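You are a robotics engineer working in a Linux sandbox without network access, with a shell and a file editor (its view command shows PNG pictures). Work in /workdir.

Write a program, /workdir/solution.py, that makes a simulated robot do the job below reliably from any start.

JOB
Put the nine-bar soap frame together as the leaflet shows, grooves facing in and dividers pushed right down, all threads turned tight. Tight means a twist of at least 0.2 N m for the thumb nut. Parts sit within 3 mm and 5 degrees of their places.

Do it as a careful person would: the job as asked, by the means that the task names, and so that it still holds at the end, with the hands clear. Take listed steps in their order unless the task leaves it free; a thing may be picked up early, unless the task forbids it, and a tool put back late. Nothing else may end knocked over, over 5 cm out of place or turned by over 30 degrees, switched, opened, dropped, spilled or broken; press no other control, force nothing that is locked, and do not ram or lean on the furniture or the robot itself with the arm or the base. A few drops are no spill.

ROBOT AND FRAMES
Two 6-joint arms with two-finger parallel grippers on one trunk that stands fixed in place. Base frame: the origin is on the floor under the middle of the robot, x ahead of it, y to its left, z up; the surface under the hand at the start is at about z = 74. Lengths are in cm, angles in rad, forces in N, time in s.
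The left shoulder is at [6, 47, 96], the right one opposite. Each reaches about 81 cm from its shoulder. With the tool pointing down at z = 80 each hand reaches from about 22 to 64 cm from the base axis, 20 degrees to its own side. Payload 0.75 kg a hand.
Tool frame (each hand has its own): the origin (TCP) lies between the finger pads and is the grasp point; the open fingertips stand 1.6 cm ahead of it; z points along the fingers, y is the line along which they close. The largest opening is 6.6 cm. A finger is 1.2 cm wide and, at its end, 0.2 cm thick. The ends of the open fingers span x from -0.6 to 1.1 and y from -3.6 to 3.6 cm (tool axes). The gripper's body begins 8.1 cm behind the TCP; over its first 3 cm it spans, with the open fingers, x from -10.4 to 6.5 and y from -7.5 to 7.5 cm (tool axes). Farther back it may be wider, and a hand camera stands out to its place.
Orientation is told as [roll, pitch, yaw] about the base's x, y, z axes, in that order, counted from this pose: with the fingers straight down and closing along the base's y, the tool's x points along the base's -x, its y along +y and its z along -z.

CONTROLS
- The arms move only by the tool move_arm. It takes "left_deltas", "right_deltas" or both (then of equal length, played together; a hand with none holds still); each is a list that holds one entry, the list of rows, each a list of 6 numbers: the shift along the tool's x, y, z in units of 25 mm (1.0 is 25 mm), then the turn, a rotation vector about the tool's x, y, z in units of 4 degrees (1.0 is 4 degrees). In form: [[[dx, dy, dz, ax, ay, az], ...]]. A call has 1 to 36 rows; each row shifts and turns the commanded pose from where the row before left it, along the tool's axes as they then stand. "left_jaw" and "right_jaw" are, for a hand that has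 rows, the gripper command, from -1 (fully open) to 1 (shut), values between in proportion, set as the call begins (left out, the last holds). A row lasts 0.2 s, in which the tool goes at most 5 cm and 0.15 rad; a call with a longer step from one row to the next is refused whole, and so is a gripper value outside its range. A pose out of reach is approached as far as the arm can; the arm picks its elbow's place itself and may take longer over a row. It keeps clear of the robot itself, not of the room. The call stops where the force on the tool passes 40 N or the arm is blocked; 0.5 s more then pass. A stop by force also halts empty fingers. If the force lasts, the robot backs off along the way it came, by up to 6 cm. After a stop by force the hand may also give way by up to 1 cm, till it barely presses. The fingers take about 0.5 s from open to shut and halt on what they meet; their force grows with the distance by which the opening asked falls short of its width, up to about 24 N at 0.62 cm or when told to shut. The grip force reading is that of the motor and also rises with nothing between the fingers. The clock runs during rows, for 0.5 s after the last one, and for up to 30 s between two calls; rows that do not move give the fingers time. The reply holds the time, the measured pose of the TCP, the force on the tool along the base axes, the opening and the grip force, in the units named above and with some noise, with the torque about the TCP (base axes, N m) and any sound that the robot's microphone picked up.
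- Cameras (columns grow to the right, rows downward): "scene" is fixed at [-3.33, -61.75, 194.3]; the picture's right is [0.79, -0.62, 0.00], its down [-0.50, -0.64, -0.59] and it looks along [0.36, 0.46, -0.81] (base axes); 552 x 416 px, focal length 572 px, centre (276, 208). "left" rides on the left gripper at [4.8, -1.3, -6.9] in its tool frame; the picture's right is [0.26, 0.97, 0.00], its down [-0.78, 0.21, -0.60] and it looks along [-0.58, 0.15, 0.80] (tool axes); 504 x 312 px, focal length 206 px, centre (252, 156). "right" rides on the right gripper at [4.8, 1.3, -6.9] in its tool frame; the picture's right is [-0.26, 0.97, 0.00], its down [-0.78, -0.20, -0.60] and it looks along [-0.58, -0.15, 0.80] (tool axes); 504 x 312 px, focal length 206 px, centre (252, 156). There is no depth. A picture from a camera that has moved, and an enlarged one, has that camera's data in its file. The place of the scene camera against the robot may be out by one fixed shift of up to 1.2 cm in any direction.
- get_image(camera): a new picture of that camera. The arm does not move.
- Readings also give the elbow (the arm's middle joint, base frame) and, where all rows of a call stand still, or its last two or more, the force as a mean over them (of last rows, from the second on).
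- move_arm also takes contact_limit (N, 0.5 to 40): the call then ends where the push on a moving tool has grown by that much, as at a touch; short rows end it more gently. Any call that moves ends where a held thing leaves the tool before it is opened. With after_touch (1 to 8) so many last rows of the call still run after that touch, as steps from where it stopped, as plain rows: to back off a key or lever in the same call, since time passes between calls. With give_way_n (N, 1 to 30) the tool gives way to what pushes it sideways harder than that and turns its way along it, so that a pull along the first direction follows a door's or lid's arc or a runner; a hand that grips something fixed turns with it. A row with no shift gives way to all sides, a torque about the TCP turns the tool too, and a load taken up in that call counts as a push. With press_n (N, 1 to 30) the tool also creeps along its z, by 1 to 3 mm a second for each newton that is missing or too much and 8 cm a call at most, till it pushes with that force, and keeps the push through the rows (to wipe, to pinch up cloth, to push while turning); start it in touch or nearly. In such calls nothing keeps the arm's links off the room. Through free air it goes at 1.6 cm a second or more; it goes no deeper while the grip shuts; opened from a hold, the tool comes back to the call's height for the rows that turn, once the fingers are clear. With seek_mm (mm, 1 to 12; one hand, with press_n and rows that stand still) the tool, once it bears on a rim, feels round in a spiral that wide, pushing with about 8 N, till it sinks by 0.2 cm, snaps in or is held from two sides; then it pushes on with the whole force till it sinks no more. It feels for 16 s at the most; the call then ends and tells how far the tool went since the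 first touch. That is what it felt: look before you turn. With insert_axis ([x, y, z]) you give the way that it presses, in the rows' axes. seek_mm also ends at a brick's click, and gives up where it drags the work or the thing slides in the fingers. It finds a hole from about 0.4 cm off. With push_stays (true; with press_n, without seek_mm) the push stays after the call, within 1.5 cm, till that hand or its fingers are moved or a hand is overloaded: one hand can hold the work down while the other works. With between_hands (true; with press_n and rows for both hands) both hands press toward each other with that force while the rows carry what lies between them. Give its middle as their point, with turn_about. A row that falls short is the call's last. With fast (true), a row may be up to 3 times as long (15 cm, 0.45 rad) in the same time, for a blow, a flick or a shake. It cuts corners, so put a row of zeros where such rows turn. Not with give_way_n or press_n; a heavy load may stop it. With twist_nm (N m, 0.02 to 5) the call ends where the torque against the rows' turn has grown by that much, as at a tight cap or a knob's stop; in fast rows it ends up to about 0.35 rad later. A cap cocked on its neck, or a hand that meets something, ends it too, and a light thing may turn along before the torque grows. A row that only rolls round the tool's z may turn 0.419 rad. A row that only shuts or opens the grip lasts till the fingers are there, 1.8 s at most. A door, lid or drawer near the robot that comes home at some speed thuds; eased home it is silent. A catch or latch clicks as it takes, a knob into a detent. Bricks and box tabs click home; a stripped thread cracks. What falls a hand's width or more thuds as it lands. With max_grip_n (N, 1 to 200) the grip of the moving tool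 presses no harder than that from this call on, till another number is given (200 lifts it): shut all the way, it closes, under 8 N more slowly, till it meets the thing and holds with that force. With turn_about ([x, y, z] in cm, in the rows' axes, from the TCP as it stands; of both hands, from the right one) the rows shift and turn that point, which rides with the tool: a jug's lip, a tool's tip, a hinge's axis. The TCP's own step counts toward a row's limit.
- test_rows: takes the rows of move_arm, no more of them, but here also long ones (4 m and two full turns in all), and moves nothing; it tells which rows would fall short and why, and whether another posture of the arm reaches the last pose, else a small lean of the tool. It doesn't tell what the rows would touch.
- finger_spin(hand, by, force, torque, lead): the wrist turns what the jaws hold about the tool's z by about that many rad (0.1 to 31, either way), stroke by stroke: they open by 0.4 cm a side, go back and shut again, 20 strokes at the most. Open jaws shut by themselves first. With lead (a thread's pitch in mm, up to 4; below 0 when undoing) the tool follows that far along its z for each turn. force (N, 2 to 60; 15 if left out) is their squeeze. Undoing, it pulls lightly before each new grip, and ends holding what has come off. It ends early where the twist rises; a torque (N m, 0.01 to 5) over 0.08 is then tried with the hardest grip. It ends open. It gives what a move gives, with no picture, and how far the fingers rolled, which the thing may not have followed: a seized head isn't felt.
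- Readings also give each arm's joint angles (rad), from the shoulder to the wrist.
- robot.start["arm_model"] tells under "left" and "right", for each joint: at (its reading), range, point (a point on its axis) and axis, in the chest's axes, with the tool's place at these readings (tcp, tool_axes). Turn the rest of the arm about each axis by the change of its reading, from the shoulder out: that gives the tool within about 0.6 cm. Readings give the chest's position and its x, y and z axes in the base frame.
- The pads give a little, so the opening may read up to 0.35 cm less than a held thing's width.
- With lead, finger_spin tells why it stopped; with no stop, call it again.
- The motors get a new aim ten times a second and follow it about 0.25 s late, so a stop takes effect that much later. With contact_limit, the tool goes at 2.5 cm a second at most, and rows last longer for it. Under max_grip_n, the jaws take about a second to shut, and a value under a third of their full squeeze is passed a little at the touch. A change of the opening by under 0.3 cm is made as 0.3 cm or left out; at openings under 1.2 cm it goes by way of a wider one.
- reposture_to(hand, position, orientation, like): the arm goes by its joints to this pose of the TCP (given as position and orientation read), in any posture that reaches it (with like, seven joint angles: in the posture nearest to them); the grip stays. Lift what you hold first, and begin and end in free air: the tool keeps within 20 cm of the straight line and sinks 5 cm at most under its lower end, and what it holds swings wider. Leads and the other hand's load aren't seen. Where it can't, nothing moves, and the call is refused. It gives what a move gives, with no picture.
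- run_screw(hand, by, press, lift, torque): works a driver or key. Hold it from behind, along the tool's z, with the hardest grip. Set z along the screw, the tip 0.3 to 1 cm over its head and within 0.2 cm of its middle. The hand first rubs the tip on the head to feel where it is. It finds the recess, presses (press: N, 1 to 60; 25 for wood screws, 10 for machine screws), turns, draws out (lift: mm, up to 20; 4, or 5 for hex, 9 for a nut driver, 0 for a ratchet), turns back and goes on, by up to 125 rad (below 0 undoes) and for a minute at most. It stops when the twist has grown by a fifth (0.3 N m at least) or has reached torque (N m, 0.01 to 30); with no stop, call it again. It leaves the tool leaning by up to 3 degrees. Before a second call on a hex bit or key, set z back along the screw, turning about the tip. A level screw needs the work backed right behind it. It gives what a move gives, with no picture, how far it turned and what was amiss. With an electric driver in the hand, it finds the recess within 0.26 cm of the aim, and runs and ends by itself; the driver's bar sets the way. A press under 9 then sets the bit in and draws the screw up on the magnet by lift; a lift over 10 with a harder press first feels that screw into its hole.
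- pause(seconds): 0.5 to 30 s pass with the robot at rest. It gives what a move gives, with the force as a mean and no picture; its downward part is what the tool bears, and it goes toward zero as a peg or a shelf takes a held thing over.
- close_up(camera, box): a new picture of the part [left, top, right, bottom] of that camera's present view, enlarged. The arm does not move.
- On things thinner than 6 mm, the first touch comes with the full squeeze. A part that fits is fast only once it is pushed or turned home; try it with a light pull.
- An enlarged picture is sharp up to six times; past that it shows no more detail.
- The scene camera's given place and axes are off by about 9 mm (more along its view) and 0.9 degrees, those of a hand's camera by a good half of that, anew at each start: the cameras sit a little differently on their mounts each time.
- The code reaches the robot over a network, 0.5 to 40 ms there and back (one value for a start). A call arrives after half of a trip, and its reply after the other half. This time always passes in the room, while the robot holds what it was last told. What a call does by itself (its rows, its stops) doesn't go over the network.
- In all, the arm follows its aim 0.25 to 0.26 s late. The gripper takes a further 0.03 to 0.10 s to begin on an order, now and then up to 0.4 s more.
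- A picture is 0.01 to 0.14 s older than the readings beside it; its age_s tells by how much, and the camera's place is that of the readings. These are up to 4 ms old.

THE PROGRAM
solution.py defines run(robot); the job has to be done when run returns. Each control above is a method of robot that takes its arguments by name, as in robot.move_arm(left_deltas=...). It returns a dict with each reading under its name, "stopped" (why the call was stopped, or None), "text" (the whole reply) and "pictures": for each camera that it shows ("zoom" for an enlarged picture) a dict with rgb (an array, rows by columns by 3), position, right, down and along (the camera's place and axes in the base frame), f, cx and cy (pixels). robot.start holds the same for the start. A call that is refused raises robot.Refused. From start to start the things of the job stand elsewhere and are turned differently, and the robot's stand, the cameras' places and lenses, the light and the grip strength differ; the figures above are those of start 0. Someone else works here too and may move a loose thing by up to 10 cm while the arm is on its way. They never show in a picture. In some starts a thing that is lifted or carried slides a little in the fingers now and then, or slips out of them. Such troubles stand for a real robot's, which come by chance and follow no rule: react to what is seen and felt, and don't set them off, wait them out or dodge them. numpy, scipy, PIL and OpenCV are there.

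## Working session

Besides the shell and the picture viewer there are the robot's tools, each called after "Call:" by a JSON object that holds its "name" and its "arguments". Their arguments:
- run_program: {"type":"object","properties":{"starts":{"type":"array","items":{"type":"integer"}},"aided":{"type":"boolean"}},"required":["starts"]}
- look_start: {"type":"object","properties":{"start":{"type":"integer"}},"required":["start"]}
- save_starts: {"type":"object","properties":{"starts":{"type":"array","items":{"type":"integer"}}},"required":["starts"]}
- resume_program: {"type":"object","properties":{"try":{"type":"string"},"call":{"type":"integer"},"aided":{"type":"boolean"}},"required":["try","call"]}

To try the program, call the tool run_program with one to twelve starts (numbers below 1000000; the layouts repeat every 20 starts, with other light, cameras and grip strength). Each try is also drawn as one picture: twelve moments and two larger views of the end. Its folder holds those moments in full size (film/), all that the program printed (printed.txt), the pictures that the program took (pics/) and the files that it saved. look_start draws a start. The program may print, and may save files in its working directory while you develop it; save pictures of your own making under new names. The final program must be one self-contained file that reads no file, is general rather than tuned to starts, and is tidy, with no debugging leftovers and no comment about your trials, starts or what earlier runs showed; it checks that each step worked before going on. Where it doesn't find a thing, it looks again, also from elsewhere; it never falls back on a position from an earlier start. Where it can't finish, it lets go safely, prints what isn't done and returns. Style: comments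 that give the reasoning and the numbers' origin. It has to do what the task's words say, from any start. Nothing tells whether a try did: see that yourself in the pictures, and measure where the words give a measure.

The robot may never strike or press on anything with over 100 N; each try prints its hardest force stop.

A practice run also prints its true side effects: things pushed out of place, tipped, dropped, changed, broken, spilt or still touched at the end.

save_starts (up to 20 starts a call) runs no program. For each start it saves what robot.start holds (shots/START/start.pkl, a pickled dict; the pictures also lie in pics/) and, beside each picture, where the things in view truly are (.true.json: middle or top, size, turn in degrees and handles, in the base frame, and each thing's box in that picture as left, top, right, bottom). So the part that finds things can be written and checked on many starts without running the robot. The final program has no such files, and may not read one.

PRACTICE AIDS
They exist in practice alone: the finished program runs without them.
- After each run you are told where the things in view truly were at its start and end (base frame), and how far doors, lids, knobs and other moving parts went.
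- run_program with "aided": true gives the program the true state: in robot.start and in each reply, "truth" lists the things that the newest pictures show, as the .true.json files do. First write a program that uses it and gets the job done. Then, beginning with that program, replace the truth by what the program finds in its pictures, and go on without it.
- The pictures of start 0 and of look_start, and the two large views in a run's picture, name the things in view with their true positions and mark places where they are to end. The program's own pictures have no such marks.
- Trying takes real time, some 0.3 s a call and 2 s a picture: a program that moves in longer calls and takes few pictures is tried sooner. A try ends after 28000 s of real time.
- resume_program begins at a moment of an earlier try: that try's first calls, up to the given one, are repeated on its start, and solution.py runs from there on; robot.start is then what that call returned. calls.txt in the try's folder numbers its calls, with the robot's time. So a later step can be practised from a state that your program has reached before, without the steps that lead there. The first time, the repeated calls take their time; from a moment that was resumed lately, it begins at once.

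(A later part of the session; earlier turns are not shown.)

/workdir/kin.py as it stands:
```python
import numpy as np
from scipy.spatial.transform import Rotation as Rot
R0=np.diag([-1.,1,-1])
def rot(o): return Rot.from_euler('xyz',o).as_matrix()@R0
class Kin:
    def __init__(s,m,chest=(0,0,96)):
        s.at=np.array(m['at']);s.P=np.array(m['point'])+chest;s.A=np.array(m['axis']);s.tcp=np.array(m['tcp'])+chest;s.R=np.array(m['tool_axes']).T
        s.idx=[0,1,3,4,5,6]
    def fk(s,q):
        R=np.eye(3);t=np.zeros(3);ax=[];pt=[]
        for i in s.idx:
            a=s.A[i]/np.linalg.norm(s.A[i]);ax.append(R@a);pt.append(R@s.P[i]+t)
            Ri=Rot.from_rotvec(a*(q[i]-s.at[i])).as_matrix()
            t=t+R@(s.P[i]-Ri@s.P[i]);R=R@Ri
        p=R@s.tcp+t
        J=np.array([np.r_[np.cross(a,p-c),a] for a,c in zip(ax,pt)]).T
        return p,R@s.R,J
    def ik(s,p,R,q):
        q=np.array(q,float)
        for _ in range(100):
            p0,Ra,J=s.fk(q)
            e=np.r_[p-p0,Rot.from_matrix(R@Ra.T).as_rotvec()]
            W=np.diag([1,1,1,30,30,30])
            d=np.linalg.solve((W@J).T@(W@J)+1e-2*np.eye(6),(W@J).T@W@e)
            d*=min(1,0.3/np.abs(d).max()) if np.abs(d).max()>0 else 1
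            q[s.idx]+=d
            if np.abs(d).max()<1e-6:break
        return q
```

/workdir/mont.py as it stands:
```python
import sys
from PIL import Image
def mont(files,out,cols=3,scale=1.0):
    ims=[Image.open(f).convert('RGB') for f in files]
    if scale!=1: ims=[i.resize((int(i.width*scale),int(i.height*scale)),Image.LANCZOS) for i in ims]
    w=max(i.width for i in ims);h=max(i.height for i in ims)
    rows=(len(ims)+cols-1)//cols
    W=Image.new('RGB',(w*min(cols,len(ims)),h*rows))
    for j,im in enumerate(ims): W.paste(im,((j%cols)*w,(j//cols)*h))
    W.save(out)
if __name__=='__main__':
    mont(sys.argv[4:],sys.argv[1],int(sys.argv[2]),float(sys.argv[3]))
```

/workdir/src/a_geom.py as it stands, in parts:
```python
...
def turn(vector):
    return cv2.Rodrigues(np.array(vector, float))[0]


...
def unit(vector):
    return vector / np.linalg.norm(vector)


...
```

View /workdir/view/a.png

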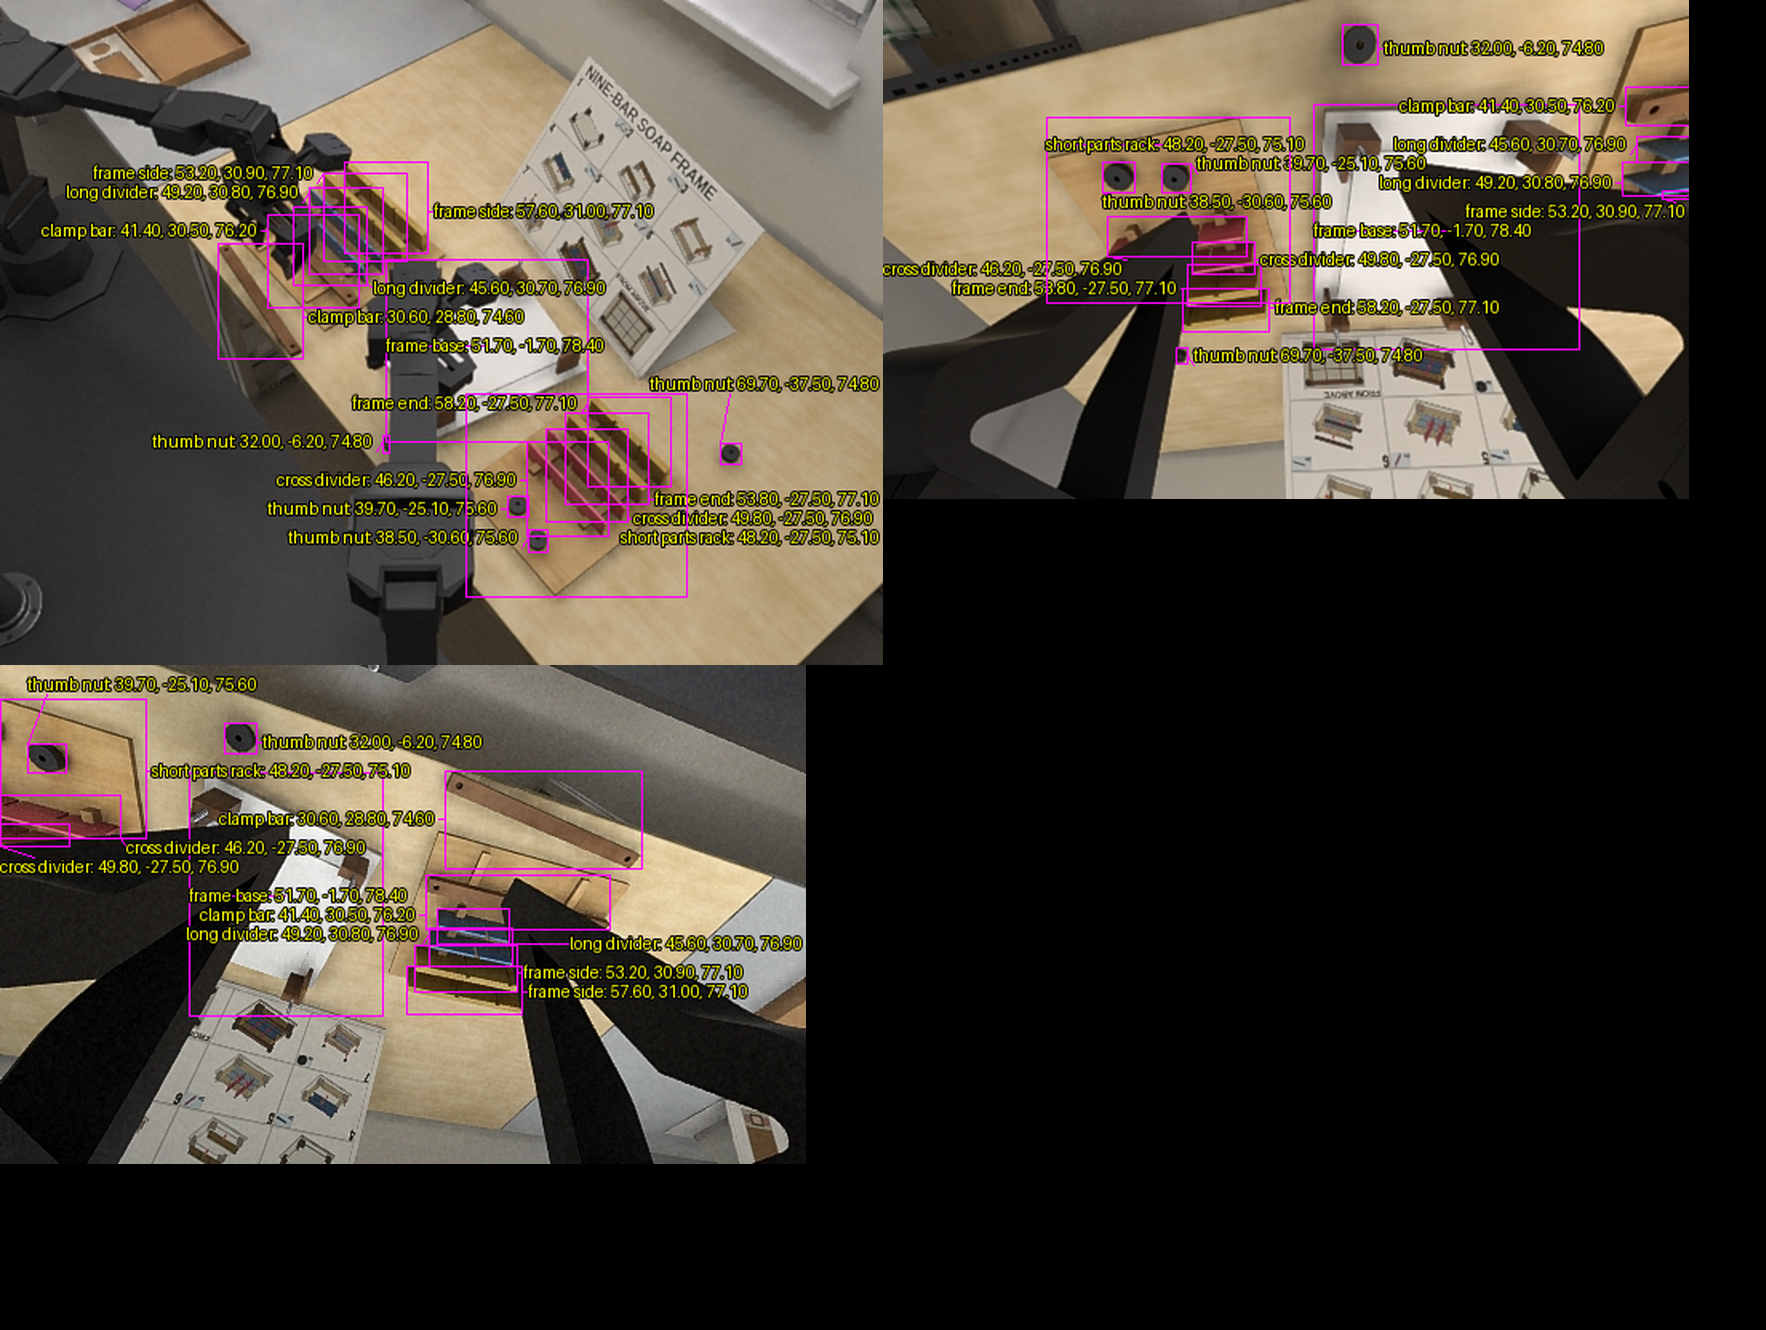

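```bash
cd /workdir && cat > t1.py <<'E'
exec(open('dev.py').read())
from kin import Kin
for s in (0,7):
    r=pickle.load(open(f'shots/{s}/start.pkl','rb'))
    if s==0: print(r.keys()); print(r['arm_model']['left'])
    print(r['chest position'],r['chest axes'])
    for h in('left','right'):
        k=Kin(r['arm_model'][h])
        q=np.zeros(7);R=np.eye(3);t=np.zeros(3)
        for i in k.idx:
            a=unit(k.A[i]);print(i,R@a,R@k.P[i]+t,r['arm_model'][h]['range'][i])
            Ri=turn(a*(q[i]-k.at[i]));t=t+R@(k.P[i]-Ri@k.P[i]);R=R@Ri
        p,Rr,J=k.fk(q);print(p,Rr.ravel())
E
python3 t1.py; python3 mont.py view/a.png 5 0.68 $(for i in $(seq 0 19); do echo shots/$i/pics/000_scene.png; done)
```

```text
dict_keys(['stopped', 'text', 't', 'left_position', 'left_orientation', 'left_wrist_force', 'left_ft_torque', 'left_grip_width', 'left_grasp_force', 'left_joint angles', 'left_elbow', 'right_position', 'right_orientation', 'right_wrist_force', 'right_ft_torque', 'right_grip_width', 'right_grasp_force', 'right_joint angles', 'right_elbow', 'chest position', 'chest axes', 'pictures', 'arm_model'])
{'at': [1.05086, 0.24958, 0.0, 1.25, -0.00087, 1.65387, 1.04877], 'range': [[-3.05433, 3.05433], [-1.81514, 1.22173], [0.0, 0.0], [0.03491, 3.10669], [-3.05433, 3.05433], [-1.8326, 2.19911], [-3.05433, 3.05433]], 'point': [[6.0, 47.0, -4.8], [6.0, 47.0, 0.0], [6.0, 47.0, 0.0], [12.55, 35.56, 27.6], [22.46, 18.25, 29.02], [27.42, 9.59, 29.73], [27.36, 9.7, 19.26]], 'axis': [[0.0, 0.0, -1.0], [0.8678, 0.4968, 0.0], [0.0, 0.0, 0.0], [0.8678, 0.4968, 0.0], [-0.4956, 0.8656, -0.0711], [0.8678, 0.4969, 0.0008], [0.0052, -0.0108, 0.9999]], 'slides': [False, False, False, False, False, False, False], 'tcp': [27.32, 9.81, 9.76], 'tool_axes': [[-1.0, 0.0012, 0.0045], [0.0013, 0.9999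, 0.0108], [-0.0045, 0.0108, -0.9999]]}
[-0.0, 0.01, 95.99] [[1.0, 0.0, 0.0], [0.0, 1.0, 0.0], [0.0, 0.0, 1.0]]
0 [ 0.  0. -1.] [ 6.  47.  91.2] [-3.05433, 3.05433]
1 [-0.  1.  0.] [ 6. 47. 96.] [-1.81514, 1.22173]
3 [-0.  1.  0.] [ 11.957  47.001 126.001] [0.03491, 3.10669]
4 [-0. -0. -1.] [ 11.96   47.001 145.997] [-3.05433, 3.05433]
5 [ 0.  1. -0.] [ 11.962  47.003 156.002] [-1.8326, 2.19911]
6 [-0. -0. -1.] [ 11.963  46.998 166.473] [-3.05433, 3.05433]
[ 11.954  47.006 175.974] [ 1.     0.001 -0.001 -0.001  1.     0.     0.001 -0.     1.   ]
0 [0. 0. 1.] [  6.   -47.    91.19] [-3.05433, 3.05433]
1 [0. 1. 0.] [  6. -47.  96.] [-1.81514, 1.22173]
3 [0. 1. 0.] [ 11.954 -46.996 125.999] [0.03491, 3.10669]
4 [-0.  0.  1.] [ 11.948 -46.997 146.004] [-3.05433, 3.05433]
5 [ 0.  1. -0.] [ 11.946 -46.997 155.999] [-1.8326, 2.19911]
6 [-0. -0.  1.] [ 11.947 -47.003 166.48 ] [-3.05433, 3.05433]
[ 11.938 -46.997 175.98 ] [ 1.    -0.001 -0.001  0.001  1.    -0.     0.001  0.     1.   ]
[-0.0, 0.03, 96.01] [[1.0, 0.0004, 0.0], [-0.0004, 1.0, 0.0], [0.0, 0.0, 1.0]]
0 [ 0.  0. -1.] [ 6.  47.  91.2] [-3.05433, 3.05433]
1 [-0.  1.  0.] [ 6. 47. 96.] [-1.81514, 1.22173]
3 [-0.  1.  0.] [ 11.951  46.999 126.002] [0.03491, 3.10669]
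4 [-0.  0. -1.] [ 11.958  46.997 146.01 ] [-3.05433, 3.05433]
5 [-0.  1.  0.] [ 11.961  46.996 156.004] [-1.8326, 2.19911]
6 [-0.  0. -1.] [ 11.96   46.998 166.475] [-3.05433, 3.05433]
[ 11.955  46.996 175.975] [ 1.     0.001 -0.001 -0.001  1.    -0.     0.001  0.     1.   ]
0 [0. 0. 1.] [  6.   -47.    91.19] [-3.05433, 3.05433]
1 [0. 1. 0.] [  6. -47.  96.] [-1.81514, 1.22173]
3 [0. 1. 0.] [ 11.954 -46.998 126.001] [0.03491, 3.10669]
4 [0. 0. 1.] [ 11.959 -47.003 146.008] [-3.05433, 3.05433]
5 [ 0.  1. -0.] [ 11.966 -47.    156.001] [-1.8326, 2.19911]
6 [ 0. -0.  1.] [ 11.968 -46.996 166.472] [-3.05433, 3.05433]
[ 11.961 -46.992 175.973] [ 1.    -0.001 -0.001  0.001  1.    -0.     0.001  0.     1.   ]
```

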